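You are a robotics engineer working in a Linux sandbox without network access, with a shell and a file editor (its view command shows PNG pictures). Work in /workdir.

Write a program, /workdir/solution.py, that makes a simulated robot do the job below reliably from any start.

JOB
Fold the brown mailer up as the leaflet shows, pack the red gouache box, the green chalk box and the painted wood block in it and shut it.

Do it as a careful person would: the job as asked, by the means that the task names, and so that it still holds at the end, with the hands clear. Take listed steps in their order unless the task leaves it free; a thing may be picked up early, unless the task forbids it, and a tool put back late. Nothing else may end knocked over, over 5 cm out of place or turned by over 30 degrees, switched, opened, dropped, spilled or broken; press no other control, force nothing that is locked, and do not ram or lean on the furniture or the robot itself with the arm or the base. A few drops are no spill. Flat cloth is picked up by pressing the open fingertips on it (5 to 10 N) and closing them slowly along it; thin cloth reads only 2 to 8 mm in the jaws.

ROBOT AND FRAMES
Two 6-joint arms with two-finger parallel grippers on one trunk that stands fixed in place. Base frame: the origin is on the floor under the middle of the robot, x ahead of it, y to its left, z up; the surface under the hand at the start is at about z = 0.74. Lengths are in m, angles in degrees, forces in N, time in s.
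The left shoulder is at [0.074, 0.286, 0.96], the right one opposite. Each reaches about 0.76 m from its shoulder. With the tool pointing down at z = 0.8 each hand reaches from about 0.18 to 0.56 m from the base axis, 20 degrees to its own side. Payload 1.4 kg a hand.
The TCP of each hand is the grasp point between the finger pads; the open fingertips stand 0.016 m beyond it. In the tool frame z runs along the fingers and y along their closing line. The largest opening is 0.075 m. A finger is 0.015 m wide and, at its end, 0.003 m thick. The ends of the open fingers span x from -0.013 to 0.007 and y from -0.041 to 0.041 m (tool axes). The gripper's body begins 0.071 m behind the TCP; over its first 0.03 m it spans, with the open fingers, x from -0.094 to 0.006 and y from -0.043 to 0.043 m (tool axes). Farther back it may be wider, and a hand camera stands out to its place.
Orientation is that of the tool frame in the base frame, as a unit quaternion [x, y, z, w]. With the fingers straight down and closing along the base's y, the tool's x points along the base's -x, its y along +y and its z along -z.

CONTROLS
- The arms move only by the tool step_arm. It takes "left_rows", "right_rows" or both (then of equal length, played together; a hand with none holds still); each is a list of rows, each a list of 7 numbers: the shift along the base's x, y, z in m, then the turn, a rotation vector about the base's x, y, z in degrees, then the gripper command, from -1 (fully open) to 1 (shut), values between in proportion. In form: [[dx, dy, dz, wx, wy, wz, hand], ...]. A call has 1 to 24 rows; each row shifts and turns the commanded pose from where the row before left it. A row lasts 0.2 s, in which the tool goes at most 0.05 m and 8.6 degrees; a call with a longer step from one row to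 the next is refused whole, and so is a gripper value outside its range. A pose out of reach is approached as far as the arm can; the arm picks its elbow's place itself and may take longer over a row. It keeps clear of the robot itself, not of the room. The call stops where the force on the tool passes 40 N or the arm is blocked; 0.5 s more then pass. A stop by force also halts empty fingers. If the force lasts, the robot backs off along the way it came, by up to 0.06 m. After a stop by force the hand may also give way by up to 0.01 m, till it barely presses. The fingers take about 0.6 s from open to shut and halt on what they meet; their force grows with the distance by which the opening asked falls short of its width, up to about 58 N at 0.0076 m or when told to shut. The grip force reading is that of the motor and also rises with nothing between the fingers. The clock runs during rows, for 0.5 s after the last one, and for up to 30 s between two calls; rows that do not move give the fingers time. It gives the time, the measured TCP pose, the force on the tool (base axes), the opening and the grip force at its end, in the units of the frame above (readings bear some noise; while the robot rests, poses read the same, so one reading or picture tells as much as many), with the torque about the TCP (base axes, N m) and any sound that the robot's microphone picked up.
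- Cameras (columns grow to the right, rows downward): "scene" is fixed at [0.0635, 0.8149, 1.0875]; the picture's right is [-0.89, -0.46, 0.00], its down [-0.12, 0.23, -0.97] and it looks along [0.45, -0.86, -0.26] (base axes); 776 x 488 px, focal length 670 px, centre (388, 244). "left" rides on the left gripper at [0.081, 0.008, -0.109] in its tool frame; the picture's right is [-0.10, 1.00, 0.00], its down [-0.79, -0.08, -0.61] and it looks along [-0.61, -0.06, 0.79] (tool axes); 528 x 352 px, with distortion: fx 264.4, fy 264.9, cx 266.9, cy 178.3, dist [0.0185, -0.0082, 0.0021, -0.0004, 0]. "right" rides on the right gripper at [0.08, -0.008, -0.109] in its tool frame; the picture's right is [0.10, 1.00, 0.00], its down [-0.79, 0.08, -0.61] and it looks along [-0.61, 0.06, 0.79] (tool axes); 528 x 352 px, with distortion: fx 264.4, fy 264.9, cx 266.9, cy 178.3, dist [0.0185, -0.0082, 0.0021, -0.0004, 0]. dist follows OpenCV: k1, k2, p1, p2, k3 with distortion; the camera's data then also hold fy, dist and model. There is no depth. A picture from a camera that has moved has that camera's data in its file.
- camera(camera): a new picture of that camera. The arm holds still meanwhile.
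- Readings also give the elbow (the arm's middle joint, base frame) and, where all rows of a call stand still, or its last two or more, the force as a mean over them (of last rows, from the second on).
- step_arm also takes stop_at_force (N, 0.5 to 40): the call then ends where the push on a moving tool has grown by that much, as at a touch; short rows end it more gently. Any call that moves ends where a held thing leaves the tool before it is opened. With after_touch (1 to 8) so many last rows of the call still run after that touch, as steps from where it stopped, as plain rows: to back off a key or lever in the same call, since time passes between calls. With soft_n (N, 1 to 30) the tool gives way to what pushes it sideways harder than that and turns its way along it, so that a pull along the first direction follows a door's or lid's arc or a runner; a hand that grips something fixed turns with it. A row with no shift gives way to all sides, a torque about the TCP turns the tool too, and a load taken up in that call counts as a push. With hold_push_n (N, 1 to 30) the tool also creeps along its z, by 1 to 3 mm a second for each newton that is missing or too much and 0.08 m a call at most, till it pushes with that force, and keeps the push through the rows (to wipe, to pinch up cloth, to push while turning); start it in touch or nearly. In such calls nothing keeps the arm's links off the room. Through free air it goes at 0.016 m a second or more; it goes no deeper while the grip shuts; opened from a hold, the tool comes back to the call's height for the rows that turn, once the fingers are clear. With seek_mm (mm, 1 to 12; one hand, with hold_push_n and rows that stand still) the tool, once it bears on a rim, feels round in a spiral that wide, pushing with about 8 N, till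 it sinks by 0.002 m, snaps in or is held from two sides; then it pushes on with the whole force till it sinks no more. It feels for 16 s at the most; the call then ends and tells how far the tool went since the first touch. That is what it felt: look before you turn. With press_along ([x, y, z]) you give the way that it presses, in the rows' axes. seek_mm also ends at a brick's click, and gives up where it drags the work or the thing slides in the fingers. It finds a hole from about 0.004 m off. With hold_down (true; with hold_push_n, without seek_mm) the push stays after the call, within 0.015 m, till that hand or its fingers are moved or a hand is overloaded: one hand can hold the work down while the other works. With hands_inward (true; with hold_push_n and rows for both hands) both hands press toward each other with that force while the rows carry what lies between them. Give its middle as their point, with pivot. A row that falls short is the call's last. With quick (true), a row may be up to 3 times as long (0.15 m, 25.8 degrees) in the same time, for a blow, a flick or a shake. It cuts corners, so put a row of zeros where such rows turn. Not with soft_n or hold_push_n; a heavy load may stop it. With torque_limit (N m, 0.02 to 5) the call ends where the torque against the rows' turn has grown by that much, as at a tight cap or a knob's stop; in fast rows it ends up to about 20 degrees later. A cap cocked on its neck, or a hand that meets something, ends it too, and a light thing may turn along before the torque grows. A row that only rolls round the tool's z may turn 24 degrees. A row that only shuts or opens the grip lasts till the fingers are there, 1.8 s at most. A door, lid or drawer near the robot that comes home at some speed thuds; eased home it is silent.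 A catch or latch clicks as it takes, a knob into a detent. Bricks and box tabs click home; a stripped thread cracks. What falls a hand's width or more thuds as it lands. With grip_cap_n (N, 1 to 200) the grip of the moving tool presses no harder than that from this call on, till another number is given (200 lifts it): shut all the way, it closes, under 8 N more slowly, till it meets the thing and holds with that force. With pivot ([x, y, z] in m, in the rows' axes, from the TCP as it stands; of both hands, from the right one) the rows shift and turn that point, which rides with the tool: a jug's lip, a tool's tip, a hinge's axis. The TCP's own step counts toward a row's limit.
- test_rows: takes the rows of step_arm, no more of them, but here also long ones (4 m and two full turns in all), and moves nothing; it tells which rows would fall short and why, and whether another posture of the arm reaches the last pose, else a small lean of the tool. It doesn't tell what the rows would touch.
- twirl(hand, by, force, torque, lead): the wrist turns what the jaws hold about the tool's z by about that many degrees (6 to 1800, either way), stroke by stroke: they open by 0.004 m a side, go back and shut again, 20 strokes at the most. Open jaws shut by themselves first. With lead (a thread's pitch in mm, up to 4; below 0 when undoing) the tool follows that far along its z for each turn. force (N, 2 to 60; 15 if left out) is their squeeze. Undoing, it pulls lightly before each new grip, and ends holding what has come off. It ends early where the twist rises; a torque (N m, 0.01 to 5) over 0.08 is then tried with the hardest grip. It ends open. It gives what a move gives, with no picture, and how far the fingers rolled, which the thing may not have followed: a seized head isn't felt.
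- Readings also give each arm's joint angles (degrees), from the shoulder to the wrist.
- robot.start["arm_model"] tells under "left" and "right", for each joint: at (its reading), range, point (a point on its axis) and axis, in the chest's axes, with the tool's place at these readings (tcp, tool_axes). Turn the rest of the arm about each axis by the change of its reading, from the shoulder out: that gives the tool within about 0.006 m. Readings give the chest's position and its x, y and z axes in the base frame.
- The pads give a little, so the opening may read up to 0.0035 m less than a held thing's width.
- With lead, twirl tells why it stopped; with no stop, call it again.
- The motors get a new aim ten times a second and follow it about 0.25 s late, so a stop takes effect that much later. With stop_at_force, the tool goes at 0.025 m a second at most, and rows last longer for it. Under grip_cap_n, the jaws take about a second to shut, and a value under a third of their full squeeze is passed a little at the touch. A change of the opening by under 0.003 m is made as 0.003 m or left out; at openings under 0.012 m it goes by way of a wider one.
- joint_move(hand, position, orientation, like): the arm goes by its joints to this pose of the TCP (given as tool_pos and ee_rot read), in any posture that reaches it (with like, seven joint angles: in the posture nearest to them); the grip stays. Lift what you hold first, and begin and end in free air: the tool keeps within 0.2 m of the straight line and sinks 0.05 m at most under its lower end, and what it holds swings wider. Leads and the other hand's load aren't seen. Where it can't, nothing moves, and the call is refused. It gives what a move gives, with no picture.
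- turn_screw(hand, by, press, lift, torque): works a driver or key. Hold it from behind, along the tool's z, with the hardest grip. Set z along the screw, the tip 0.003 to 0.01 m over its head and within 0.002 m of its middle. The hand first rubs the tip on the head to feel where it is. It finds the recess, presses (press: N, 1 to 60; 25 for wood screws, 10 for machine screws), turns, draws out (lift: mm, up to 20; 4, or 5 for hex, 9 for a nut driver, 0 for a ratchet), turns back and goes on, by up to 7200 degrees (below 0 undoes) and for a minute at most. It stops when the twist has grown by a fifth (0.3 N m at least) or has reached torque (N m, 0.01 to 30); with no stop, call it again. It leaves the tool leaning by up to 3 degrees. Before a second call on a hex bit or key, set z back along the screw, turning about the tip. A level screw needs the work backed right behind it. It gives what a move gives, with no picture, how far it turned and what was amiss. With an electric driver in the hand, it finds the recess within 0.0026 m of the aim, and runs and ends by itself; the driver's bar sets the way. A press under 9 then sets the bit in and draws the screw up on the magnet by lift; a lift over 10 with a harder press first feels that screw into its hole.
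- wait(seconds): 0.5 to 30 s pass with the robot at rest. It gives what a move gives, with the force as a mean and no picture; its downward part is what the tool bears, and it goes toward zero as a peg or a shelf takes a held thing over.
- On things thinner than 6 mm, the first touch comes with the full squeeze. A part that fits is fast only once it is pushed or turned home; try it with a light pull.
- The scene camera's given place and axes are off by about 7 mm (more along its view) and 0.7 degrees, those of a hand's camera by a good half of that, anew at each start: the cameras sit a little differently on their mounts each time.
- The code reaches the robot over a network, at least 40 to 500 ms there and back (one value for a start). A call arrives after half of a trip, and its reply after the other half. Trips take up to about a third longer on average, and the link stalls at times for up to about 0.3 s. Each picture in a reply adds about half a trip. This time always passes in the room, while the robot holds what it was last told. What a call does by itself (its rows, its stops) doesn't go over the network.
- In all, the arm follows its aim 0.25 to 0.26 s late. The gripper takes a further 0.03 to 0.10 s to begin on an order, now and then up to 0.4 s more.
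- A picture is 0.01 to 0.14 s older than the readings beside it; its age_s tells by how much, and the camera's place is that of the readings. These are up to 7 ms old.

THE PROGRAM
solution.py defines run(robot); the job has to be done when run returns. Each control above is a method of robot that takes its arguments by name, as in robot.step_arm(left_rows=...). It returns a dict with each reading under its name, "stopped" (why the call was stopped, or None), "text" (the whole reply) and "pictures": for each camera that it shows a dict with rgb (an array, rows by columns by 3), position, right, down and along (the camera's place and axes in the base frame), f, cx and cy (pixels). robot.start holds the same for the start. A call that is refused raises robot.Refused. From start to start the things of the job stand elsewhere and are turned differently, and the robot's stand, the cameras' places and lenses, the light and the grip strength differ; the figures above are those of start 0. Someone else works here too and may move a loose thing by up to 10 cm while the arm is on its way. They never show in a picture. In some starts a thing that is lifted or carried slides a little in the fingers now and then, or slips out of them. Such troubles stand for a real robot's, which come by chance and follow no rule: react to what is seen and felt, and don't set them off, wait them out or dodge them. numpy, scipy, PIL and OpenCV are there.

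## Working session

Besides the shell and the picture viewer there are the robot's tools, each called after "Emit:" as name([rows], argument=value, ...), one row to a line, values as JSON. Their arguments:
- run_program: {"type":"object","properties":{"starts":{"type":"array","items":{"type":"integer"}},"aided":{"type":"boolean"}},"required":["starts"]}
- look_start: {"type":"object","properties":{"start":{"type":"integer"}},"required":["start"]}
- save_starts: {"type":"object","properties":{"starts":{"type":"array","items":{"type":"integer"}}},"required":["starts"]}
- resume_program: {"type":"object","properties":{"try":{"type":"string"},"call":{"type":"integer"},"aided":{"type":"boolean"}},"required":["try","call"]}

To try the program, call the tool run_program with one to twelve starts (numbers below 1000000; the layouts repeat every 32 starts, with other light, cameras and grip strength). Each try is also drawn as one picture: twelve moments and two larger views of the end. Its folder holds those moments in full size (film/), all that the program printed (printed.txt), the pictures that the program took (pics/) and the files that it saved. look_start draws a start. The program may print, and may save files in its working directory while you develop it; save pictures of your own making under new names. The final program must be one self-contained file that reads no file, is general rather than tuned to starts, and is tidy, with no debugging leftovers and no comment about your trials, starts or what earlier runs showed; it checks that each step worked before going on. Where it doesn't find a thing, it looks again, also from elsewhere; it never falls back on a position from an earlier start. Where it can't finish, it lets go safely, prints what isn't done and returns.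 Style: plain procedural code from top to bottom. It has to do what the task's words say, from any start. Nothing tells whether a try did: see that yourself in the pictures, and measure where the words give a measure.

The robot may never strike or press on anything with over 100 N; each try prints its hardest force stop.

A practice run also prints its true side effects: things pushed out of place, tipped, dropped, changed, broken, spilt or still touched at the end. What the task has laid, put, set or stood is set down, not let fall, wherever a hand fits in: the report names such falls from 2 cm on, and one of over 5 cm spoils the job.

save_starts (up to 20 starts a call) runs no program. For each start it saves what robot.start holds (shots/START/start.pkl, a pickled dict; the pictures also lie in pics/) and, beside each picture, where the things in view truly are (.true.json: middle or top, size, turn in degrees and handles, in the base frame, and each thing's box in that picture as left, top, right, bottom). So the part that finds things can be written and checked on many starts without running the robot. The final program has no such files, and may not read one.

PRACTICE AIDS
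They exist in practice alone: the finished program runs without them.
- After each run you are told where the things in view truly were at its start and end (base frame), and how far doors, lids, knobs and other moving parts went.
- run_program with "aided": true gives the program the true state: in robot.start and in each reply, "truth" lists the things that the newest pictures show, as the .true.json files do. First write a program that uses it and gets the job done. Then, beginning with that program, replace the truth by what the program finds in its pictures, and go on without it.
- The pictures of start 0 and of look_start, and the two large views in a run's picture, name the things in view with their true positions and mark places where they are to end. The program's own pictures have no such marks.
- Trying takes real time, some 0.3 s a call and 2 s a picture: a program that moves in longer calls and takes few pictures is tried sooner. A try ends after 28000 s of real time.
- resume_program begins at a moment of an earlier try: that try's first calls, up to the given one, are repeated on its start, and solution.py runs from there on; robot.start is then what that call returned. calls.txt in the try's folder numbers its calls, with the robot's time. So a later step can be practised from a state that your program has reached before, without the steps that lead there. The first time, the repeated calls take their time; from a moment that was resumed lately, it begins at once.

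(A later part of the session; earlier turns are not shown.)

```bash
cd /workdir && cat sim.py && cat devrun.py && cat t4.py t3.py && cat solution.py && cat clr.py
```

```text
"""Home-made stand-in for the robot and the mailer, for designing motions."""
import numpy as np, mujoco, cv2, json, pickle, copy
from scipy.spatial import ConvexHull
from scipy.spatial.transform import Rotation as Rot
import guard
from dev import fk, ik, jac, Rz, R0
H=('left','right'); DT=0.001
def mirror(P): return [(-u,v) for u,v in P[::-1]]
def rect(u0,u1,v0,v1): return [(u0,v0),(u1,v0),(u1,v1),(u0,v1)]
# name: parent, pivot(u,v), axis, outline, hinge length
PAN={'base':(None,(0,0),None,rect(-90.7,90.7,-56.5,56.5),0),
 'front wall':('base',(0,-56.5),(-1,0,0),rect(-87.4,87.4,-125,-56.5),175),
 'back wall':('base',(0,56.5),(1,0,0),rect(-87.4,87.4,56.5,125.7),175),
 'lid':('back wall',(0,125.7),(1,0,0),rect(-79.7,79.7,125.7,235.3),160),
 'tuck flap':('lid',(0,235.3),(1,0,0),[(-76,235.3),(76,235.3),(76,282),(71,294),(59,299),(-59,299),(-71,294),(-76,282)],152)}
for sd,s in(('right',1),('left',-1)):
    f=(lambda P:P) if s>0 else mirror; ax=(0,-s,0)
    ear=[(89.4,60),(139,60),(141.5,62),(141.5,107),(118,121.5),(89.4,122.5)]
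    PAN[sd+' back ear']=('back wall',(87.4*s,91.7),ax,f(ear),63)
    PAN[sd+' front ear']=('front wall',(87.4*s,-91.7),ax,f([(u,-v) for u,v in ear[::-1]]),63)
    PAN[sd+' outer wall']=('base',(90.7*s,0),ax,f(rect(90.7,159.8,-57.5,57.5)),113)
    PAN[sd+' wall top']=(sd+' outer wall',(159.8*s,0),ax,f(rect(159.8,166.7,-52,52)),104)
    PAN[sd+' inner wall']=(sd+' wall top',(166.7*s,0),ax,f([(166.7,-52),(233,-51),(233,51),(166.7,52)]),104)
    PAN[sd+' lid wing']=('lid',(79.7*s,179),ax,f([(79.7,128),(100,131),(120,143),(135,160),(143,176),(143,208),(79.7,231)]),103)
ITEMS={'red gouache box':((78,46,17),(150,30,40)),'green chalk box':((72,42,16),(15,80,55)),'painted wood block':((66,50,16),(150,195,215))}
def fpiece(levels,s):
    return np.array([(x,s*y,z) for z,x0,y0,y1 in levels for x in(x0,6) for y in(y0,y1)])/1000
FING=[[(16,-5,0,2.2),(0,-24,0,4.8),(-10,-34,0,6.5)],[(-10,-34,0,6.5),(-20,-44,.3,10),(-34,-64,1,17)],[(-34,-64,1,17),(-46,-97,2,22),(-55,-97,2,24)],[(-55,-50,2,24),(-70,-50,2,24)]]
def box(c,h): return np.array([(c[0]+a*h[0],c[1]+b*h[1],c[2]+d*h[2]) for a in(-1,1) for b in(-1,1) for d in(-1,1)],float)
def cyl(a,b,r,n=8):
    a=np.array(a,float);b=np.array(b,float);d=(b-a)/np.linalg.norm(b-a);e=np.cross(d,[.3,.5,.8]);e/=np.linalg.norm(e);f=np.cross(d,e)
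    return np.array([p+r*(e*np.cos(t)+f*np.sin(t)) for p in(a,b) for t in np.arange(n)*2*np.pi/n])
def faces(V):
    h=ConvexHull(V); out={}
    for eq,s in zip(h.equations,h.simplices): out.setdefault(tuple(np.round(eq,4)),set()).update(s)
    F=[]
    for eq,ix in out.items():
        n=np.array(eq[:3]); P=V[list(ix)]; c=P.mean(0); e=P[0]-c; f=np.cross(n,e); F.append((n,P[np.argsort(np.arctan2((P-c)@f,(P-c)@e))]))
    return F
S=lambda x:' '.join('%.6g'%v for v in np.ravel(x))
CAMS={'left':([.081,.008,-.109],[[-.0995,.995,0],[-.7885,-.0789,-.6099],[-.6069,-.0607,.7925]]),'right':([.08,-.008,-.109],[[.0995,.995,0],[-.7885,.0789,-.6099],[-.6069,.0607,.7925]])}
class Refused(Exception): pass
class Sim:
    Refused=Refused
    def __init__(s,start=15,mailer=None,err=0,seed=0,mu=1.0,kc=.48,keep=0.6,edge=None,items=None,aided=True,render=True,fric=1.0):
        rng=s.rng=np.random.default_rng(seed); st=pickle.load(open(f'/workdir/shots/{start}/start.pkl','rb')); T={}
        for c in('scene','left','right'):
            for t in json.load(open(f'/workdir/shots/{start}/pics/000_{c}.true.json'))['things']: T[t['name']]=t
        mx,my,yaw=mailer or (*T['brown mailer']['centre'][:2],T['brown mailer']['yaw'])
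        for n,(x,y,w) in zip(ITEMS,items or []): T[n]=dict(centre=[x,y],yaw=w)
        s.edge=edge or EDGE.get(start,mx-0.19); s.keep=keep; s.kc=kc; s.aided=aided; s.render=render; s.vis=[]; A=[]
        def geom(body,V,col,fr=0.5,mass=None,ct=1,ca=1,pr=0,name=''):
            n=len(A); A.append(f'<mesh name="m{n}" vertex="{S(V)}"/>'); s.vis.append((body,faces(np.array(V)),col,np.array(V)))
            return f'<geom name="{name}#{n}" type="mesh" mesh="m{n}" friction="{fr} .005 .0001" priority="{pr}" contype="{ct}" conaffinity="{ca}" mass="{mass or 0}"/>'
        W=f'<geom name="table" type="box" pos="{s.edge+.5} 0 .69" size=".5 .9 .05" friction=".6 .005 .0001" priority="1"/>'; s.vis.append(('world',faces(box((s.edge+.5,0,.72),(.5,.9,.02))),(133,149,138),None))
        W+=geom('world',box((.045,0,.8615),(.105,.5,.0315)),(55,55,60),name='platform')
        lx=s.edge+.5; W+=geom('world',np.array([(lx+a,y,z) for y in(-.2,.2) for a,z in((0,.74),(.004,.74),(.17,1.02),(.174,1.02))]),(235,235,228),name='leaflet')
        I=lambda m,p=(0,0,0),i=1e-3:f'<inertial pos="{S(p)}" mass="{m}" diaginertia="{i} {i} {i}"/>'
        s.fr={}
        for h in H:
            g=1 if h=='right' else -1; ct=2 if g>0 else 4; kw=dict(ct=ct,ca=7-ct)
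            fl=np.radians([.3,1.45,1.0,1.7,1.5,1.8])*[80,80,80,10,10,10]*fric*(1+err*rng.uniform(-.2,.2,6)); s.fr[h]=fl
            J=lambda j,ax:f'<joint name="{h}{j}" axis="{S(ax)}" armature="{.032 if j<3 else .003}" damping="{5 if j<3 else 1.2}" frictionloss="{fl[j]}" solreffriction=".004 1" solimpfriction=".99 .999 .001" stiffness="{80 if j<3 else 10}" ref="{90 if j in(2,4) else 0}"/>'
            B=lambda n,p:f'<body name="{h}{n}" pos="{S(p)}" gravcomp="1">'
            W+=B(0,(.06,-.3*g,.96))+J(0,(0,0,g))+I(.3)+geom(h+'0',cyl((0,0,-.065),(0,0,.03),.04),(50,50,52),ct=0,ca=0)
            W+=B(1,(.02,0,0))+J(1,(0,1,0))+I(1.47,(0,0,.13),.01)+geom(h+'1',cyl((0,0,0),(0,0,.28),.035),(215,215,215),name=h+' upper',ct=0,ca=0)
            W+=B(2,(0,0,.264))+J(2,(0,1,0))+I(.98,(.12,0,.05),.006)+geom(h+'2',cyl((0,0,.05),(.245,0,.06),.032),(215,215,215),name=h+' fore',**kw)
            W+=B(3,(.245,0,.06))+J(3,(0,1,0))+I(.47,(.05,0,.04))+geom(h+'3',cyl((0,-.035,0),(0,.035,0),.032),(50,50,52),name=h+' wrist',**kw)+geom(h+'3',cyl((.074,0,.03),(.074,0,.095),.031),(50,50,52),name=h+' motor',**kw)
            W+=B(4,(.074,0,0))+J(4,(0,0,-g))+I(.4,(.01,0,0))+geom(h+'4',cyl((-.025,0,0),(.04,0,0),.029),(50,50,52),name=h+' wrist',**kw)
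            W+=B(5,(0,0,0))+J(5,(g,0,0))+I(.55,(.07,0,0))
            t=h+'tool'; W+=f'<body name="{t}" pos=".1663 0 -.044" xyaxes="0 0 -1 0 1 0" gravcomp="1">'
            W+=geom(t,box((-.044,0,-.078),(.05,.043,.007)),(50,50,52),name=h+' body',**kw)+geom(t,cyl((-.044,0,-.085),(-.044,0,-.128),.029),(50,50,52),name=h+' body',**kw)+geom(t,box((-.083,0,-.097),(.01,.012,.013)),(50,50,52),name=h+' body',**kw)
            n0=len(s.vis); W+=geom(t,cyl((-.02,0,-.122),(.08,-.008*g,-.122),.005,4),(50,50,52),name=h+' stalk',**kw)+geom(t,box((.089,-.008*g,-.12),(.014,.014,.014)),(50,50,52),name=h+' camera',**kw)
            s.__dict__.setdefault('own',{})[h]=(n0,n0+1)
            for k in(1,-1):
                W+=f'<body name="{h}f{k}" gravcomp="1"><joint name="{h}f{k}" type="slide" axis="0 {k} 0" armature=".3" damping="150"/>'+I(.07,(-.03,0,-.04),1e-4)+''.join(geom(f'{h}f{k}',fpiece(L,k),(45,45,48),fr=mu,pr=1,name=f'{h} finger{k}.{i}',**kw) for i,L in enumerate(FING))+'</body>'
            W+='</body>'*7
        def panel(n):
            par,pv,ax,P,L=PAN[n]; P=np.array(P,float); V=np.array([(*(p-pv),z) for p in P for z in(-1.5,1.5)])/1000; m=ConvexHull(P).volume*.6e-6
            if par: o=f'<body name="{n}" gravcomp=".8" pos="{S((np.array(pv)-PAN[par][1])/1000)} 0"><joint name="{n}" axis="{S(ax)}" stiffness="{kc*L/1000}" damping="{L*2e-5}" armature="4e-5" frictionloss=".01" solreffriction=".004 1" solimpfriction=".9999 .9999 .001" range="{-2 if n=='lid' else -140} 178"/>'
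            else: o=f'<body name="base" pos="{mx} {my} .7415" euler="0 0 {yaw}"><freejoint/>'
            return o+geom(n,V,(195,160,118),fr=.5,mass=m,name=n)+''.join(panel(c) for c in PAN if PAN[c][0]==n)+'</body>'
        W+=panel('base')
        for n,(sz,col) in ITEMS.items():
            t=T[n]; W+=f'<body name="{n}" pos="{S(t["centre"][:2])} {.74+sz[2]/2000}" euler="0 0 {t["yaw"]}"><freejoint/>'+geom(n,box((0,0,0),np.array(sz)/2000),col,mass=.05,name=n)+'</body>'
        X=''.join(f'<exclude body1="{a}" body2="{b}"/>' for sd in H for a,b in[(sd+' outer wall',sd+' inner wall'),('back wall',sd+' lid wing'),(sd+' back ear',sd+' lid wing'),(sd+' back ear','lid'),(sd+' back ear',sd+' front ear')])
        E=''.join(f'<joint joint1="{h}f1" joint2="{h}f-1" solref=".003 1" solimp=".99 .999 .001"/>' for h in H)
        s.m=m=mujoco.MjModel.from_xml_string(f'<mujoco><option timestep="{DT}" integrator="implicitfast" cone="elliptic" impratio="20" noslip_iterations="2"><flag multiccd="enable"/></option><default><geom solref=".003 1" solimp=".97 .995 .0005"/></default><asset>{"".join(A)}</asset><worldbody>{W}</worldbody><contact>{X}</contact><equality>{E}</equality></mujoco>')
        s.d=d=mujoco.MjData(m); s.qa={h:[m.joint(f'{h}{j}').qposadr[0] for j in range(6)] for h in H}
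        s.fa={h:[(m.joint(f'{h}f{k}').qposadr[0],m.joint(f'{h}f{k}').dofadr[0]) for k in(1,-1)] for h in H}
        s.cr=[n for n in PAN if n!='base']; s.ca=np.array([m.joint(n).qposadr[0] for n in s.cr]); s.cd=np.array([m.joint(n).dofadr[0] for n in s.cr]); s.cj=np.array([m.joint(n).id for n in s.cr])
        s.off={}; s.mount={}; s.cmd={}; s.g={}; s.gs={}; s.qc={}
        for h in H:
            s.cmd[h]=(np.array(st[h+'_tool_pos']),Rot.from_quat(st[h+'_ee_rot']).as_matrix()); q=ik(h,*s.cmd[h])[0]; s.qc[h]=q
            o=rng.normal(0,2.3,6)*[.6,.5,.7,1.2,1,1.2]; J=jac(h,ik(h,np.array([.36,.1 if h=='left' else -.1,.78]),np.diag([-1.,1,-1]))[0])[:3,:3]; Jf=jac(h,ik(h,np.array([.36,.1 if h=='left' else -.1,.78]),np.diag([-1.,1,-1]))[0])[:3]
            o[:3]-=np.degrees(np.linalg.solve(J,Jf@np.radians(o)-rng.normal(0,.003,3))); s.off[h]=o*err
            s.mount[h]=(err*rng.normal(0,.0023,3),Rot.from_rotvec(err*rng.normal(0,.25,3),degrees=True).as_matrix())
            d.qpos[s.qa[h]]=m.qpos_spring[s.qa[h]]=np.radians(q+s.off[h]); s.g[h]=-1; s.gs[h]=.075
            for a,_ in s.fa[h]: d.qpos[a]=.0375
        s.scene={k:v for k,v in st['pictures']['scene'].items() if k!='rgb'}; s.mount['scene']=(err*rng.normal(0,.004,3),Rot.from_rotvec(err*rng.normal(0,.4,3),degrees=True).as_matrix())
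        s.lock={h:False for h in H}; s.sounds=[]; s.t=0; s.queue=[]; s.film=[]; s.filmdt=None; s.touch={}; s.peak=0; s.cap={h:58 for h in H}; s.F={h:np.zeros(3) for h in H}; s.ncalls=0; s.amin=np.zeros(len(s.cr)); s.amax=np.zeros(len(s.cr)); s.hook=None
        s.gname=[m.geom(i).name.split('#')[0] for i in range(m.ngeom)]
        mujoco.mj_forward(m,d); s.run(.1); s.t=0; s.start=s.reply(); s.start['pictures']={c:s.picture(c) for c in('scene',)+H} if render else {}
    def ang(s): return dict(zip(s.cr,np.degrees(s.d.qpos[s.ca])))
    def run(s,T,target=None):
        m,d=s.m,s.d; n=int(round(T/.005)); q0=dict(s.qc); f6=np.zeros(6)
        for i in range(n):
            if target: s.qc={h:q0[h]+(target[h]-q0[h])*(i+1)/n for h in H}
            s.queue.append((dict(s.qc),dict(s.g))); qc,g=s.queue[0] if len(s.queue)<30 else s.queue.pop(0)
            for h in H:
                m.qpos_spring[s.qa[h]]=np.radians(qc[h]+s.off[h]); want=.0375*(1-g[h]) if g[h]<1 else -.008
                s.gs[h]+=np.clip(want-s.gs[h],-.000625,.000625); gap=sum(d.qpos[a] for a,_ in s.fa[h])
                f=np.clip(7600*(s.gs[h]-gap),-s.cap[h],58)+(20000*-gap if gap<0 else 0)
                for _,a in s.fa[h]: d.qfrc_applied[a]=f
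            th=d.qpos[s.ca]; r=getattr(s,'rest',0*th); s.amin=np.minimum(s.amin,th); s.amax=np.maximum(s.amax,th); y=np.radians(13); mx=np.maximum(s.amax,-s.amin)
            sg=np.sign(th); A=np.abs(th); r=r*sg; slow=np.maximum(0,s.keep/.6*.57*A-.12); fast=np.maximum(0,s.keep/.6*.49*A-.11)
            r=np.where((slow>r)&(A>y),r+(slow-r)*.005/3.5,r); r=np.where(A>y,np.maximum(r,fast),r)*sg
            back=np.radians(31); r=np.where(r>0,np.minimum(r,np.maximum(th+back,0)),np.maximum(r,np.minimum(th-back,0))); m.qpos_spring[s.ca]=r
            M=s.kc*np.array([PAN[c][4]*(1.35 if 'top' in c else 1) for c in s.cr])/1000
            k=.84*M*np.interp(mx,[.5,1.2],[1.12,1])/np.maximum(.28,.531*mx+.147); s.rest=r; kf=.16*M/.02
            s.anchor=np.clip(getattr(s,'anchor',th),th-.02,th+.02); m.jnt_stiffness[s.cj]=k+kf; m.qpos_spring[s.ca]=(k*r+kf*s.anchor)/(k+kf); m.dof_frictionloss[s.cd]=0
            for h in H:
                i0,i1,i2=[s.cr.index(h+x) for x in(' outer wall',' wall top',' inner wall')]; a=th[[i0,i1,i2]]
                tip=-69.1*np.cos(a[0])-6.9*np.cos(a[0]+a[1])-67*np.cos(a.sum()); z=69.1*np.sin(a[0])+6.9*np.sin(a[0]+a[1])+67*np.sin(a.sum())
                if not s.lock[h] and a.sum()>4.3 and tip<10.5 and z<5 and a[1]>1.25:
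                    s.lock[h]=True; s.sounds.append('click')
                if s.lock[h]: m.qpos_spring[s.ca[[i0,i1,i2]]]=np.pi/2; m.jnt_stiffness[s.cj[[i0,i1,i2]]]=3; m.dof_damping[s.cd[[i0,i1,i2]]]=.02
            mujoco.mj_step(m,d,5); s.t+=.005
            if i%4==0:
                F={h:np.zeros(3) for h in H}
                for k in range(d.ncon):
                    c=d.contact[k]; a,b=s.gname[c.geom1],s.gname[c.geom2]
                    ra,rb=[x.split()[-1].startswith(('finger','body','camera','stalk','wrist','motor','fore')) for x in(a,b)]
                    if getattr(s,'cards',0) and not(ra or rb) and 'table' not in(a,b):
                        mujoco.mj_contactForce(m,d,k,f6); s.cards[a,b]=max(s.cards.get((a,b),0),f6[0])
                    if ra or rb or 'leaflet' in(a,b) or 'platform' in(a,b):
                        mujoco.mj_contactForce(m,d,k,f6); f=c.frame.reshape(3,3).T@f6[:3]
                        if ra: F[a.split()[0]]-=f
                        if rb: F[b.split()[0]]+=f
                        key=(a,b) if ra else (b,a); s.touch[key]=max(s.touch.get(key,0),f6[0])
                s.F=F; s.peak=max(s.peak,*[np.linalg.norm(f) for f in F.values()])
            if s.filmdt and s.t>=len(s.film)*s.filmdt+s.film0: s.film.append((s.t,d.xpos.copy(),d.xmat.copy(),s.ang()))
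    def record(s,dt): s.film=[]; s.filmdt=dt; s.film0=s.t
    def q(s,h): return np.degrees(s.d.qpos[s.qa[h]])-s.off[h]
    def gap(s,h): return max(0,sum(s.d.qpos[a] for a,_ in s.fa[h]))
    def truth(s):
        out=[]
        for n,b in[('brown mailer','base')]+[(n,n) for n in ITEMS]:
            b=s.d.body(b); R=b.xmat.reshape(3,3); out.append(dict(name=n,centre=b.xpos.tolist(),yaw=round(float(np.degrees(np.arctan2(R[1,0],R[0,0]))),1),tilt=round(float(np.degrees(np.arccos(min(1,R[2,2]))))),size=list(np.array(ITEMS.get(n,[(181,113,3)])[0])/1000)))
        return out+[dict(name='brown mailer '+n,now=round(float(a),1)) for n,a in s.ang().items()]
    def reply(s,stopped=None,note=''):
        r=dict(stopped=stopped,time=round(s.t,1),pictures={},text='time: %.1f'%s.t+note+(''.join('\nsound: '+x for x in s.sounds))); s.sounds=[]
        for h in H:
            q=s.q(h); p,R=fk(h,q); r.update({h+'_tool_pos':np.round(p,4).tolist(),h+'_ee_rot':np.round(Rot.from_matrix(R).as_quat(),3).tolist(),h+'_contact_force':np.round(s.F[h],1).tolist(),h+'_finger_gap':round(s.gap(h),4),h+'_gripper_force':round(max(0,-s.d.qfrc_applied[s.fa[h][0][1]]),1),h+'_joint angles':np.round(np.insert(q,2,0),1).tolist()})
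< truncated lines 155-192 >
...s,p,A,f,c,size,xs=None,skip=(),outline=False):
        xp,xm=xs or (s.d.xpos,s.d.xmat); im=np.full((size[1],size[0],3),(170,165,160),'f4'); Z=np.zeros((size[1],size[0]),'f4'); light=np.array([-.35,.45,.82])
        X=((np.arange(size[0])-c[0])/f).astype('f4'); Y=((np.arange(size[1])-c[1])/f).astype('f4')
        for k,(b,F,col,_) in enumerate(s.vis):
            if k in skip: continue
            i=s.m.body(b).id; R=xm[i].reshape(3,3); Rc=A.T@R; t=A.T@(xp[i]-p)
            for n,P in F:
                Q=P@Rc.T+t; nc=Rc@n; dd=nc@Q[0]
                if dd>-1e-6 or Q[:,2].max()<.02: continue
                if Q[:,2].min()<.02:
                    L=[]
                    for a,e in zip(Q,np.roll(Q,-1,0)):
                        if a[2]>=.02: L.append(a)
                        if (a[2]>=.02)!=(e[2]>=.02): L.append(a+(e-a)*(.02-a[2])/(e[2]-a[2]))
                    Q=np.array(L)
                g=Q[:,:2]/Q[:,2:]*f+c; x0,y0=np.maximum(np.floor(g.min(0)).astype(int),0); x1,y1=np.minimum(np.ceil(g.max(0)).astype(int)+1,size)
                if x1<=x0 or y1<=y0: continue
                mk=np.zeros((y1-y0,x1-x0),'u1'); pts=np.round((g-(x0,y0))*16).astype('i4'); cv2.fillConvexPoly(mk,pts,1,shift=4)
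                if outline: cv2.polylines(mk,[pts],True,2,shift=4)
                w=np.minimum((nc[0]*X[None,x0:x1]+nc[1]*Y[y0:y1,None]+nc[2])/dd,1/Q[:,2].min()); ok=(mk>0)&(w>Z[y0:y1,x0:x1]); Z[y0:y1,x0:x1][ok]=w[ok]
                sh=.55+.2*(R@n)[2]+.3*max(0,(R@n)@light); sh*=.45 if b in PAN and abs(n[2])<.5 else 1
                cc=np.array(col)*sh*(2.2 if outline and col[0]<60 and b not in ITEMS else 1)
                if outline and b.startswith('left') and b not in PAN: cc=cc*(.8,.9,1.35)
                im[y0:y1,x0:x1][ok]=cc
                if outline: im[y0:y1,x0:x1][ok&(mk==2)]=cc*.6
        return im
    def view(s,az=200,el=30,dist=.6,at=None,size=(400,320),xs=None):
        at=(xs[0] if xs else s.d.xpos)[s.m.body('base').id]+[0,0,.06] if at is None else np.array(at); a,e=np.radians([az,el]); z=-np.array([np.cos(a)*np.cos(e),np.sin(a)*np.cos(e),np.sin(e)]); x=np.cross(z,[0,0,1]); x/=np.linalg.norm(x)
        return np.clip(s.draw(at-z*dist,np.c_[x,np.cross(z,x),z],size[0]*1.45,(size[0]/2,size[1]/2),size,xs,skip=(1,),outline=True),0,255).astype('u1')[...,::-1].copy()
    def sheet(s,name='v/f.png',n=12,cols=4,t0=None,t1=None,**kw):
        F=[f for f in s.film if (t0 is None or f[0]>=t0) and (t1 is None or f[0]<=t1)]; ims=[]
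        for i in np.linspace(0,len(F)-1,n).round().astype(int):
            t,xp,xm,a=F[i]; im=s.view(xs=(xp,xm),**kw); cv2.putText(im,'%.1f'%t,(4,16),0,.55,(0,0,255),2); ims.append(im)
        cv2.imwrite('/workdir/'+name,np.vstack([np.hstack(ims[i:i+cols]) for i in range(0,n,cols)]))
    def touched(s,least=.05):
        t=s.touch; s.touch={}; p=s.peak; s.peak=0; return 'peak %.0f '%p+'; '.join(f'{a}|{b} {f:.1f}' for (a,b),f in t.items() if f>least)
    def snapshot(s): return copy.deepcopy({k:v for k,v in s.__dict__.items() if k not in('vis','film','hook')})
    def restore(s,snap): s.__dict__.update(copy.deepcopy(snap))
EDGE={0:.28,1:.25,4:.16,6:.15,9:.29,11:.14,13:.2,17:.19,20:.245,22:.3,27:.25,29:.12,15:.235}
"""dev wrapper for the real simulator (and the stand-in)"""
import os,time,pickle,traceback,numpy as np
np.set_printoptions(precision=1,suppress=True,linewidth=200)
import steps
from steps import *
SH={'front wall':'F','back wall':'B','lid':'Lid','tuck flap':'T','left ':'l','right ':'r','front ear':'fe','back ear':'be','outer wall':'O','wall top':'t','inner wall':'I','lid wing':'W'}
def short(n):
    n=n[13:]
    for a,b in SH.items():
        if n==a or (a not in('lid',) and a in n): n=n.replace(a,b)
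    return n
def truth(): return state['reply'].get('truth') or []
def true_of(name):
    for t in truth():
        if t['name']==name: return np.array([t['centre'][0]*1000,t['centre'][1]*1000,t['yaw']])
def box_truth(): return true_of('brown mailer')
def true_folds():
    o={}
    for t in truth():
        n=t['name'][13:]
        if 'now' in t and t['name'].startswith('brown mailer '):
            s=1 if n.startswith('right') else -1 if n.startswith('left') else 0; n=n.split(' ',1)[1] if s else n
            n={'front wall':'front','back wall':'back','tuck flap':'tuck','outer wall':'outer','wall top':'top','inner wall':'inner','lid wing':'wing'}.get(n,n); o[(n,s) if s else n]=t['now']
    return o
LAST={}; SHOW=[0]
def note(tag,hand=None):
    o='%3d %3.0f %-6s'%(state['robot'].ncalls,state['reply']['time'],tag); Rb=rot_z(wrap(state['box'][2],90)) if 'box' in state else np.eye(3); I=lambda v:'('+','.join('%d'%round(x) for x in v)+')'
    for h in ([hand] if hand in(1,-1) else list(HANDS) if hand==2 else []):
        p,R=read_tip(h); a=state[h]['aim']; m=np.array([1,h,1])
        o+=' %s e%s w%.0f F%s g%.0f'%(HANDS[h][0],I((p-a['at'])@Rb*m),np.linalg.norm(turn_vector(R@a['rot'].T)),I(reading(h,'contact_force')@Rb*m),read_gap(h))
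    for t in truth():
        if 'now' in t and abs(t['now']-LAST.get(t['name'],0))>1.5: o+=' %s=%d'%(short(t['name']),round(t['now'])); LAST[t['name']]=t['now']
    b=box_truth()
    if b is not None and 'box' in state:
        d=b-state['box']; d[2]=wrap(d[2])
        if np.abs(d-LAST.get('box',0)).max()>1: o+=' box'+I(d); LAST['box']=d
    for t in truth():
        if t['name']=='brown mailer' and t.get('tilt'): o+=' tilt%d'%t['tilt']
    if state.get('margin',99)<6: o+=' margin%d'%state['margin']
    state['margin']=99; r=state['robot']
    o+=' '.join(getattr(r,'heard',[])); r.heard=[]
    if type(r).__name__=='Sim':
        if getattr(r,'clear',999)<45: o+=' CLEAR%d'%r.clear
        r.clear=999; t=r.touch; r.touch={}; g={}
        for (a,b),f in t.items():
            if f>.3 and (hand not in(1,-1) or a.startswith(HANDS[hand]) or 'finger' not in a or b not in('base',)):
                k=a[0]+a.split()[-1].replace('finger','f').split('.')[0]+'|'+(short(' '*13+b) if 'finger' not in b else b); g[k]=max(g.get(k,0),f)
        o+='  {'+' '.join('%s %.0f'%x for x in g.items() if x[1]>SHOW[0])+'}'
        o+=' <'+' '.join('%s|%s %.0f'%(short(' '*13+a),short(' '*13+b),f) for (a,b),f in getattr(r,'cards',{}).items() if f>max(1,SHOW[0]))+'>'; r.cards={(0,0):0}
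    print(o,flush=True)
import motion
steps.note=motion.note=note
class Proxy:
    def __init__(s,r,n): s.r=r; s.ncalls=n; s.heard=[]; s.Refused=r.Refused; s.start=r.start
    def call(s,name,**kw):
        o=getattr(s.r,name)(**kw); s.ncalls+=1
        s.heard+=[' ['+l[:70]+']' for l in o['text'].split('\n') if 'sound' in l.lower() or 'heard' in l or 'microphone' in l]; return o
    def step_arm(s,**k): return s.call('step_arm',**k)
    def camera(s,**k): return s.call('camera',**k)
    def wait(s,**k): return s.call('wait',**k)
    def joint_move(s,**k): return s.call('joint_move',**k)
def begin(robot,resume=None):
    state.clear(); LAST.clear()
    if resume:
        n,st=pickle.load(open('/workdir/runs/%s/%s.pkl'%resume,'rb')); state.update(st,robot=Proxy(robot,n))
        for h in HANDS: state[h]['aim'].setdefault('contact',np.zeros(3)); state[h]['command']=(*state[h]['command'][:2],state[h]['aim']['gap'])
        if 'truth' in robot.start: state['reply']['truth']=robot.start['truth']
    else:
        state.update(robot=robot if type(robot).__name__=='Sim' else Proxy(robot,0),reply=robot.start)
        for h in HANDS:
            if robot.start['pictures']: start_arm(h)
            else: state[h]=dict(offsets=np.zeros(6),shift=np.zeros(3)); start_from_readings(h)
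def mark(name):
    pickle.dump((state['robot'].ncalls,{k:v for k,v in state.items() if k!='robot'}),open(name+'.pkl','wb')); print('MARK',name,'call',state['robot'].ncalls,'real %.0f'%(time.time()-T0[0]))
T0=[0]
def guarded(robot,f,resume=None):
    T0[0]=time.time(); begin(robot,resume)
    try: f()
    except Exception: print(traceback.format_exc()[-900:]); mark('failed')
    finally: print('\n'*3000)
def snap(hand=None):
    return state['robot'].camera(camera=HANDS.get(hand,'scene'))
# stand-in
def local(s,exact=True):
    begin(s)
    if exact:
        for h in HANDS: state[h]['offsets']=s.off[HANDS[h]].copy(); start_from_readings(h)
        state['box']=box_truth()
def save(name):
    s=state['robot']; pickle.dump((s.snapshot(),s.vis,{k:v for k,v in state.items() if k!='robot'}),open('/workdir/states/'+name,'wb'))
def load(name):
    from sim import Sim
    snap,vis,st=pickle.load(open('/workdir/states/'+name,'rb')); s=Sim.__new__(Sim); s.__dict__.update(snap); s.vis=vis; s.film=[]; s.hook=None; s.filmdt=None
    state.clear(); state.update(st,robot=s); return s
FAR=[(.33,-.45,0),(.5,-.45,0),(.45,.52,0)]
def look(loose,name=None,**kw):
    pics=look_at_box(loose,**kw); T=true_folds(); note('look')
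    print('      agree',state['agree'],' '.join('%s %.0f/%s'%(k if isinstance(k,str) else k[0]+'%+d'%k[1],state['folds'][k],'%.0f'%T[k] if k in T else '?') for k in loose))
    if name: pickle.dump((pics,T,box_truth(),{k:v for k,v in state.items() if k not in('robot','dev')}),open(name+'.pics','wb'))
def known():
    state['folds'].update(true_folds())
def preset(folds,box=(.4,0,-90),**kw):
    """stand-in with creases already set: name -> (largest angle, angle now)"""
    from sim import Sim
    import mujoco
    s=Sim(15,mailer=box,items=kw.pop('items',FAR),render=kw.pop('render',False),**kw)
    for h in HANDS: pass
    local(s); move_both({h:[key(h,-40,230,150,20,20)] for h in HANDS})
    for n,(mx,now) in folds.items():
        for c in [c for c in s.cr if c==n or c.split(' ',1)[-1]==n]:
            i=s.cr.index(c); s.amax[i]=np.radians(mx); s.d.qpos[s.ca[i]]=np.radians(now); s.rest[i]=max(np.radians(now*.84),.57*np.radians(mx)-.15); s.anchor[i]=np.radians(now)+.02
    mujoco.mj_forward(s.m,s.d); pause(.5); state['box']=box_truth(); state['folds']=true_folds(); note('preset'); return s
WALLS={'front wall':(160,89),'back wall':(162,90),'tuck flap':(70,10)}
EARS=dict(WALLS,**{'front ear':(160,85),'back ear':(145,82)})
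def full(tag='full',cams=(None,1,-1)):
    T={}
    for c in cams:
        for t in snap(c).get('truth') or []: T[t['name']]=t
    state['reply']['truth']=list(T.values()); LAST.clear(); note(tag)
from devrun import *
import sys
SHOW[0]=3
def prep(w,ear=100):
    import steps; n=steps.note; steps.note=lambda *a:None
    s=preset({'front wall':(w*1.72,w),'back wall':(w*1.72,w),'tuck flap':(30,8),'front ear':(150,83),'back ear':(140,80)},box=(.395,0,-90))
    move(-1,*hold_base(-1)); lift_side(1); save('lifted%d'%w); scoop_side(1); steps.note=n; note('in',1); save('in%d'%w)
if sys.argv[1]=='p': prep(int(sys.argv[2]))
else:
    s=load('in'+sys.argv[1]); s.record(.2); t1=s.t
    state['box']=state['box']+np.array([float(x) for x in sys.argv[2:5]] or 0)
    roll_side(1); move(-1,*release_base(-1)); draw_ears_down(-1); press_crest(1); print('LOCK',s.lock['left'])
    s.sheet(name="v/f3.png",az=170,el=25,dist=.3,at=(.4,.08,.80),n=8,t0=t1+2,t1=s.t)
from devrun import *
import sys
w=int(sys.argv[1]); SHOW[0]=1.5
s=preset({'front wall':(w*1.72,w),'back wall':(w*1.72,w),'tuck flap':(30,8)},box=(.395,0,-90)); s.record(.5); t0=s.t
try:
    ears(1); ears(-1); save('ears%d'%w); square_ears(); hold_astride(-1); leave_side(1); lift_side(1); scoop_side(1); save('in'); roll_side(1); draw_ears_down(-1); press_crest(1); leave_side(1)
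    grip_side(1); leave_side(-1)
    lift_side(-1); scoop_side(-1); roll_side(-1); press_crest(-1); leave_side(-1); leave_side(1); save('box')
except Trouble as e: print(e)
import sys; sys.path.insert(0,'/workdir')
from devrun import *
def tell():
    T=true_folds(); print('     ',' '.join('%s=%.0f'%(k if isinstance(k,str) else k[0][:3]+'%+d'%k[1],v) for k,v in T.items() if 'wing' not in k),'tips up',[round(read_tip(h)[0][2]-TABLE) for h in HANDS]); return T
def need(ok,what):
    if not ok: raise Trouble(what)
def go():
    move(1,aside(1)); move(-1,aside(-1))
    hold_astride(-1); lift_side(1); mark('lifted')
    scoop_side(1); need(true_folds().get(('outer',-1),90)>60,'scoop'); roll_side(1); mark('rolled'); draw_ears_down(-1); snap(-1); tell(); press_crest(1); tell(); snap(); leave_side(1); full(); mark('left'); T=tell()
    need(T.get(('top',-1),0)>70,'no latch')
    leave_side(-1); full(); grip_side(1); lift_side(-1); scoop_side(-1); need(true_folds().get(('outer',1),90)>60,'scoop'); roll_side(-1); tell(); press_crest(-1); tell(); leave_side(-1); leave_side(1); full(); mark('sides')
def run(robot): guarded(robot,go,('034_start15','ears'))
"""offline clearance of the hand to mailer panels"""
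import numpy as np
from steps import *
from sim import FING,fpiece,box,cyl
from scipy.spatial import ConvexHull
def surf(V,n=150,rng=np.random.default_rng(0)):
    h=ConvexHull(V); P=[V]
    for s in h.simplices:
        for a,b in((0,1),(1,2),(2,0)):
            L=np.linalg.norm(V[s[a]]-V[s[b]]); t=np.linspace(0,1,int(L/3)+2)[:,None]; P.append(V[s[a]]*(1-t)+V[s[b]]*t)
        A=np.linalg.norm(np.cross(V[s[1]]-V[s[0]],V[s[2]]-V[s[0]]))/2; P.append(rng.dirichlet([1,1,1],int(A/25))@V[s])
    return np.vstack(P)
FP={k:np.vstack([surf(1000*fpiece(L,k)) for L in FING]) for k in(1,-1)}
BODY=np.vstack([surf(1000*v) for v in(box((-.044,0,-.078),(.05,.043,.007)),cyl((-.044,0,-.085),(-.044,0,-.128),.029),box((-.083,0,-.097),(.01,.012,.013)),cyl((-.02,0,-.122),(.08,0,-.122),.007,4),box((.089,0,-.12),(.014,.022,.014)))])
MOT=np.vstack([surf(cyl((0,0,30),(0,0,95),31)),surf(cyl((-25,0,0),(40,0,0),29)),surf(cyl((-74,-35,0),(-74,35,0),32))])
def hand_points(hand,k,skip=14):
    R=k['rot']; tcp=k['at']-16*R[:,2]; P=[FP[s]+[0,s*max(k['gap'],0)/2,0] for s in(1,-1)]; P=np.vstack([p[p[:,2]<16-skip] for p in P]+[BODY])@R.T+tcp
    q,m=inverse(hand,tcp,R); Rw=rot_z(-hand*q[0])@rot_y(q[1]+q[2]-90+q[3]); w=tcp-166.3*R[:,2]-44*R[:,0]
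    return np.vstack([P,MOT@Rw.T+w]),m
def panel_dist(P,pose,folds,names=None):
    Rs,Ss=panel_frames(pose,folds); out={}
    for (n,_),C,R,S in zip(PANELS.items(),CORNERS,Rs,Ss):
        if names and n not in names: continue
        L=(P-S)@R; C=C[:,:2]; A=C; B=np.roll(C,-1,0); d=B-A; t=np.clip(((L[:,None,:2]-A)*d).sum(2)/(d*d).sum(1),0,1)
        e=np.linalg.norm(L[:,None,:2]-A-t[...,None]*d,axis=2).min(1); cr=d[:,0]*(L[:,None,1]-A[:,1])-d[:,1]*(L[:,None,0]-A[:,0]); x=A[:,0]+(L[:,None,1]-A[:,1])/np.where(d[:,1]==0,1e-9,d[:,1])*d[:,0]; e[(((A[:,1]>L[:,None,1])!=(B[:,1]>L[:,None,1]))&(L[:,None,0]<x)).sum(1)%2==1]=0
        out[n]=np.hypot(e,L[:,2]).min()-1.5
    return out
def report(hand,k,folds,skip=14,lim=15,pose=None):
    P,m=hand_points(hand,k,skip); D=panel_dist(P,state['box'] if pose is None else pose,folds); D['table']=P[:,2].min()-TABLE
    D['platform']=np.linalg.norm(np.maximum(0,np.abs(P-[45,0,861])-[105,500,32]),axis=1).min(); D['joint']=m*2
    return {n:round(v) for n,v in D.items() if v<lim}
def setup(box=(400,0,-90)):
    state.update({'box':np.array(box,float),1:{},-1:{}})
```

```bash
cd /workdir && cat vision.py
```

```text
import cv2
from scipy.ndimage import map_coordinates
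from scipy.optimize import least_squares
from motion import *

CARD = 3.0
BACKLASH = np.array([0.15, 0.07, 0, 0.1, 0.1, 0.15])
FINGER = np.array([(6.5, 6.5, -9), (6.5, 3.0, 16), (6.5, 0.5, 16), (-5, 0.5, 16), (-19, 1.1, 4)])
MAP_CORNER, MAP_CELL, MAP_SIZE = np.array([0.0, -700]), 3.0, (300, 500)


def mirrored(half):
    return half + [(-u, v) for u, v in half[::-1]]


def mailer_panels():
    """name: parent, a point of the crease, its axis, outline. In the flat blank u runs along the front wall and v towards the lid."""
    panels = {'base': (None, (0, 0), (1, 0), mirrored([(90.7, -56.5), (90.7, 56.5)])),
              'front': ('base', (0, -56.5), (-1, 0), mirrored([(88.5, -125.2), (88.5, -56.5)])),
              'back': ('base', (0, 56.5), (1, 0), mirrored([(88.5, 56.5), (88.5, 125.7)])),
              'lid': ('back', (0, 125.7), (1, 0), mirrored([(81, 125.7), (81, 235.3)])),
              'tuck': ('lid', (0, 235.3), (1, 0), mirrored([(77, 235.3), (77, 277), (74.5, 288), (66, 296), (55, 299)]))}
    ear = [(87.4, 60), (141, 61), (141, 107), (118, 121), (87.4, 123)]
    for side in (1, -1):
        for name, parent, crease, outline in [
                ('front ear', 'front', 87.4, [(u, -v) for u, v in ear]), ('back ear', 'back', 87.4, ear),
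                ('outer', 'base', 90.7, [(90.7, -57.7), (159.8, -57.7), (159.8, 57.7), (90.7, 57.7)]),
                ('top', ('outer', side), 159.8, [(159.8, -57.7), (166.7, -53.5), (166.7, 53.5), (159.8, 57.7)]),
                ('inner', ('top', side), 166.7, [(166.7, -53.5), (235, -50.6), (235, -40), (237.5, -38), (237.5, -20), (235, -18),
                                                 (235, 18), (237.5, 20), (237.5, 38), (235, 40), (235, 50.6), (166.7, 53.5)]),
                ('wing', 'lid', 79.7, [(79.7, 128), (99.5, 132.7), (109, 138.3), (118.3, 146.2), (130.4, 159.3), (142, 175.5), (142, 208), (79.7, 230)])]:
            panels[name, side] = (parent, (side * crease, 0), (0, -side), [(side * u, v) for u, v in outline])
    return panels


def along_edges(corners, spacing, shortest=0):
    points, directions = [], []
    for a, b in zip(corners, corners[1:]):
        length = np.linalg.norm(b - a)
        if length > shortest:
            count = max(1, int(length / spacing))
            points += [a + (b - a) * (i + 0.5) / count for i in range(count)]
            directions += [(b - a) / length] * count
    return np.array(points), np.array(directions)


def panel_edges():
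    """For points along all panel edges: the panel's number, the point, the edge's direction and the way out of the panel."""
    parts = []
    for i, corners in enumerate(CORNERS):
        points, directions = along_edges(np.vstack([corners, corners[:1]]), 5, shortest=10)
        outward = np.cross(directions, [0, 0, 1])
        outward *= np.sign(((points - corners.mean(0)) * outward).sum())
        parts.append((np.full(len(points), i), points, directions, outward))
    return [np.concatenate(part) for part in zip(*parts)]


PANELS = mailer_panels()
CORNERS = [np.c_[outline, np.zeros(len(outline))] for *_, outline in PANELS.values()]
EDGES = panel_edges()


def panel_frames(pose, folds):
    """Rotations and shifts that take each panel from the flat blank to its place in the room."""
    frames = {None: (rot_z(pose[2]), np.array([pose[0], pose[1], TABLE + CARD / 2]))}
    for name, (parent, point, axis, _) in PANELS.items():
        rot, shift = frames[parent]
        folded = rot @ turn_matrix(np.multiply([*axis, 0], folds[name])) if folds.get(name) else rot
        frames[name] = folded, shift + (rot - folded) @ [*point, 0]
    return [np.array(part[1:]) for part in zip(*frames.values())]


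def placed(frames, panel, points):
    return np.einsum('nij,nj->ni', frames[0][panel], points) + frames[1][panel]


def given_camera(shot):
    return 1000 * np.array(shot['position']), turn_matrix(turn_vector(np.array([shot['right'], shot['down'], shot['along']]).T))


def start_arm(hand):
    pos, rot = read_pose(hand)
    eye, axes = given_camera(state['reply']['pictures'][HANDS[hand]])
    mount = rot.T @ (eye - pos), rot.T @ axes
    state[hand] = dict(offsets=np.zeros(6), shift=np.zeros(3), mount=mount, given_mount=mount)
    start_from_readings(hand)


def picture_from(hand, shot):
    arm = state[hand]
    eye, axes = given_camera(shot)
    rot = axes @ arm['given_mount'][1].T
    joints = inverse(hand, eye - rot @ arm['given_mount'][0], rot)[0] - BACKLASH * arm['heading']
    rgb = cv2.GaussianBlur(shot['rgb'].astype(np.float32), (0, 0), 0.7)
    warmth = (rgb[..., 0] - rgb[..., 1]) / (rgb.sum(2) + 20)
    blueness = (rgb[..., 2] - rgb[..., 1]) / (rgb.sum(2) + 20)
    if 'table_colour' not in arm:
        lit = rgb.mean(2) > 70
        green = lit & (warmth + blueness < np.percentile((warmth + blueness)[lit], 8) + 0.04)
        arm['table_colour'] = np.median(warmth[green]), np.median(blueness[green])
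    return dict(hand=hand, joints=joints, gap=read_gap(hand), rgb=rgb,
                warmth=(warmth - arm['table_colour'][0]) / 0.105, blueness=(blueness - arm['table_colour'][1]) / 0.105,
                lens=(shot['f'], shot.get('fy', shot['f']), shot['cx'], shot['cy'], *shot.get('dist', [0] * 5)))


def take_picture(hand):
    return picture_from(hand, state['robot'].camera(camera=HANDS[hand])['pictures'][HANDS[hand]])


def mounted(mount, change):
    return mount[0] + change[3:6], turn_matrix(change[:3]) @ mount[1]


def camera_of(picture, arm=None):
    arm = arm or state[picture['hand']]
    pos, rot = forward(picture['hand'], picture['joints'] + arm['offsets'])
    return pos + arm['shift'] + rot @ arm['mount'][0], rot @ arm['mount'][1], picture['lens']


def project(camera, points):
    pos, axes, (fx, fy, cx, cy, k1, k2, p1, p2, _) = camera
    local = (points - pos) @ axes
    depth = np.maximum(local[..., 2], 1)
    x, y = local[..., 0] / depth, local[..., 1] / depth
    r = np.minimum(x * x + y * y, 2.5)
    bend = 1 + k1 * r + k2 * r * r
    x, y = x * bend + 2 * p1 * x * y + p2 * (r + 2 * x * x), y * bend + p1 * (r + 2 * y * y) + 2 * p2 * x * y
    return np.stack([fx * x + cx, fy * y + cy], -1)


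def sample(image, pixels):
    return map_coordinates(image, [pixels[..., 1], pixels[..., 0]], order=1, cval=np.nan)


def across(camera, points, directions, outward):
    """Pixels of points on edges, and there the picture's unit normals to the edges."""
    pixels = project(camera, points)
    normals = (project(camera, points + directions) - pixels)[:, ::-1] * [1, -1]
    normals /= np.linalg.norm(normals, axis=1, keepdims=True) + 1e-9
    return pixels, normals * np.sign(((project(camera, points + outward) - pixels) * normals).sum(1, keepdims=True))


def profiles(image, pixels, normals, reach):
    return sample(image, pixels[:, None] + np.arange(-reach - 3, reach + 3.1, 0.5)[:, None] * normals[:, None])


def steepest(values, allowed, reach):
    """Place and height of the steepest allowed rise in each profile."""
    rise = np.nan_to_num(values[:, 8:-4] - values[:, 4:-8])
    best = (rise * allowed).argmax(1).clip(1, rise.shape[1] - 2)
    rows = np.arange(len(best))
    a, b, c = rise[rows, best - 1], rise[rows, best], rise[rows, best + 1]
    return (best + np.clip((c - a) / (2 * (2 * b - a - c) + 1e-9), -1, 1)) / 2 - reach, b * allowed[rows, best]


def misses(camera, points, pixels, normals):
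    return ((project(camera, points) - pixels) * normals).sum(1)


def find_finger_edges(picture, mount, reach):
    parts = []
    for side in (1, -1):
        points, directions = along_edges((FINGER + [0, picture['gap'] / 2, 0]) * [1, side, 1], 2.5)
        parts.append((points, directions, (points - [0, side * (picture['gap'] / 2 + 3), -15]) / 20))
    points, directions, outward = [np.vstack(part) for part in zip(*parts)]
    pixels, normals = across((*mount, picture['lens']), points, directions, outward)
    values = profiles(picture['rgb'].mean(2), pixels, normals, reach)
    shift, height = steepest(values, (values[:, :-12] < 85) & (values[:, 12:] > 1.6 * values[:, :-12]), reach)
    return points[height > 15], (pixels + shift[:, None] * normals)[height > 15], normals[height > 15]


def silhouette(camera, frames, shape):
    mask = np.zeros(shape, np.uint8)
    for corners, rot, shift in zip(CORNERS, *frames):
        slab = np.vstack([corners + [0, 0, CARD / 2], corners - [0, 0, CARD / 2]]) @ rot.T + shift
        cv2.fillConvexPoly(mask, cv2.convexHull(np.int32(8 * project(camera, slab).clip(-3000, 3000))), 1, shift=3)
    return mask


def find_outline(picture, camera, frames, reach):
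    """Where the mailer's outline really stands out against the table: panel, point on it, pixel, normal."""
    panel, points, directions, outward = EDGES
    turned = (frames[0], 0 * frames[1])
    directions, outward = placed(turned, panel, directions), placed(turned, panel, outward)
    middle = placed(frames, panel, points)
    pixels, normals = across(camera, middle, directions, outward)
    face = np.sign(((project(camera, middle + frames[0][panel, :, 2]) - pixels) * normals).sum(1))
    points = points + np.outer(face, [0, 0, CARD / 2])
    pixels = project(camera, placed(frames, panel, points))
    covered = silhouette(camera, frames, picture['warmth'].shape).astype(np.float32)
    clear = sample(covered, pixels + 2.5 * normals) + sample(covered, pixels + 5 * normals) < 0.1
    values = -profiles(picture['warmth'], pixels[clear], normals[clear], reach)
    shift, height = steepest(values, (values[:, :-12] < -0.65) & (values[:, 12:] > -0.35), reach)
    found = np.flatnonzero(clear)[height > 0.3]
    return panel[found], points[found], pixels[found] + shift[height > 0.3, None] * normals[found], normals[found]


def map_points(up=0):
    cells = np.moveaxis(np.indices(MAP_SIZE), 0, -1) * MAP_CELL + MAP_CORNER
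    return np.dstack([cells, np.full(MAP_SIZE, TABLE + up)])


def map_mask(polygons):
    mask = np.zeros(MAP_SIZE, np.uint8)
    for corners in polygons:
        cv2.fillPoly(mask, [np.int32(8 * (corners[:, :2] - MAP_CORNER)[:, ::-1] / MAP_CELL)], 1, shift=3)
    return mask


def footprint(pose, folds={}):
    return map_mask([corners @ rot.T + shift for corners, rot, shift in zip(CORNERS, *panel_frames(pose, folds))])


def search_blank(picture):
    """Best match of the flat blank in one picture: score (1 is perfect) and pose."""
    pixels = project(camera_of(picture), map_points())
    warmth, light = sample(picture['warmth'], pixels), sample(picture['rgb'].mean(2), pixels)
    seen = np.float32(1.0 * ((abs(warmth - 1) < 0.45) & (light > 55)) - ((warmth < 0.3) & (light > 55)))
    half, middle, best = 110, np.array(MAP_SIZE) // 2, (-1, None)
    seen = np.pad(seen, half)
    for yaw in range(-180, 180, 4):
        inside = footprint([*(MAP_CORNER + middle * MAP_CELL), yaw])[middle[0] - half:middle[0] + half + 1, middle[1] - half:middle[1] + half + 1]
        inner, rim = inside - cv2.erode(inside, np.ones((17, 17))), cv2.dilate(inside, np.ones((17, 17))) - inside
        template = np.float32(inner / inner.sum() + inside / inside.sum() - 2.0 * rim / rim.sum()) / 4
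        _, score, _, (j, i) = cv2.minMaxLoc(cv2.matchTemplate(seen, template, cv2.TM_CCORR))
        if score > best[0]:
            best = score, np.array([*(MAP_CORNER + MAP_CELL * np.array([i, j])), yaw])
    return best


def calibrate(views, pose):
    """Fits both arms' joint offsets and places, their cameras' mounts and the blank's pose. views: a picture and a first guess of the pose in it."""
    def arms_of(x):
        return {hand: dict(offsets=own[:6], shift=own[12:], mount=mounted(state[hand]['given_mount'], own[6:12]))
                for hand, own in zip(HANDS, np.split(x[3:], 2))}

    def residuals(x):
        frames, arms, parts = panel_frames(x[:3], {}), arms_of(x), [x[3:] / np.tile(np.repeat([3, 3.5, 0.3, 3.5, 8], 3), 2)]
        for picture, (panel, points, *found), fingers in zip(pictures, outlines, finger_edges):
            arm = arms[picture['hand']]
            parts.append(0.3 * misses(camera_of(picture, arm), placed(frames, panel, points), *found))
            parts.append(0.5 * misses((*arm['mount'], picture['lens']), *fingers))
        for picture in pictures[-2:]:
            arm = arms[picture['hand']]
            parts.append((forward(picture['hand'], picture['joints'] + arm['offsets'])[0] + arm['shift'] - forward(picture['hand'], picture['joints'])[0]) / 8)
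        return np.concatenate(parts)

    x = np.r_[pose, np.zeros(30)]
    for reach, count in [(14, 2), (9, 2), (16, None), (9, None), (5, None), (3, None)]:
        pictures, arms = [picture for picture, _ in views[:count]], arms_of(x)
        outlines = [find_outline(picture, camera_of(picture, arms[picture['hand']]), panel_frames(guess if reach == 14 else x[:3], {}), reach)
                    for picture, guess in views[:count]]
        finger_edges = [find_finger_edges(picture, arms[picture['hand']]['mount'], reach) for picture in pictures]
        x = least_squares(residuals, x, loss='soft_l1', f_scale=max(reach / 8, 0.6), ftol=1e-4, x_scale='jac').x
    for hand, arm in arms_of(x).items():
        state[hand].update(arm)
    frames = panel_frames(x[:3], {})
    return x, [misses(camera_of(picture), placed(frames, panel, points), *found) for picture, (panel, points, *found) in zip(pictures, outlines)]


def fit_mailer(pictures, pose, folds, loose={}, reaches=(16, 9, 5, 3), doubt=(15, 15, 5)):
    """Refines the pose and the loose creases (name: doubt in degrees). Also gives the number of outline points that agree."""
    first = np.r_[pose, [folds.get(name, 0) for name in loose]]
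    cameras = [camera_of(picture) for picture in pictures]
    frames_of = lambda x: panel_frames(x[:3], {**folds, **dict(zip(loose, x[3:]))})

    def residuals(x):
        frames = frames_of(x)
        errors = [0.3 * misses(camera, placed(frames, panel, points), *found) for camera, (panel, points, *found) in zip(cameras, outlines)]
        return np.concatenate([(x - first) / np.r_[doubt, list(loose.values())], *errors])

    x = first
    for reach in reaches:
        outlines = [find_outline(picture, camera, frames_of(x), reach) for picture, camera in zip(pictures, cameras)]
        fit = least_squares(residuals, x, loss='soft_l1', f_scale=max(reach / 16, 0.4), ftol=1e-4)
        x = fit.x
    return x[:3], {**folds, **dict(zip(loose, x[3:]))}, int((abs(fit.fun[len(x):]) < 0.75).sum())


def table_seen(pictures):
    """Map of the places at which some picture shows the bare table."""
    seen = np.zeros(MAP_SIZE, bool)
    for picture in pictures:
        bare = (abs(picture['warmth']) < 0.4) & (abs(picture['blueness']) < 0.3) & (picture['rgb'].mean(2) > 45)
        seen |= sample(np.float32(bare), project(camera_of(picture), map_points())) > 0.9
    return seen
```

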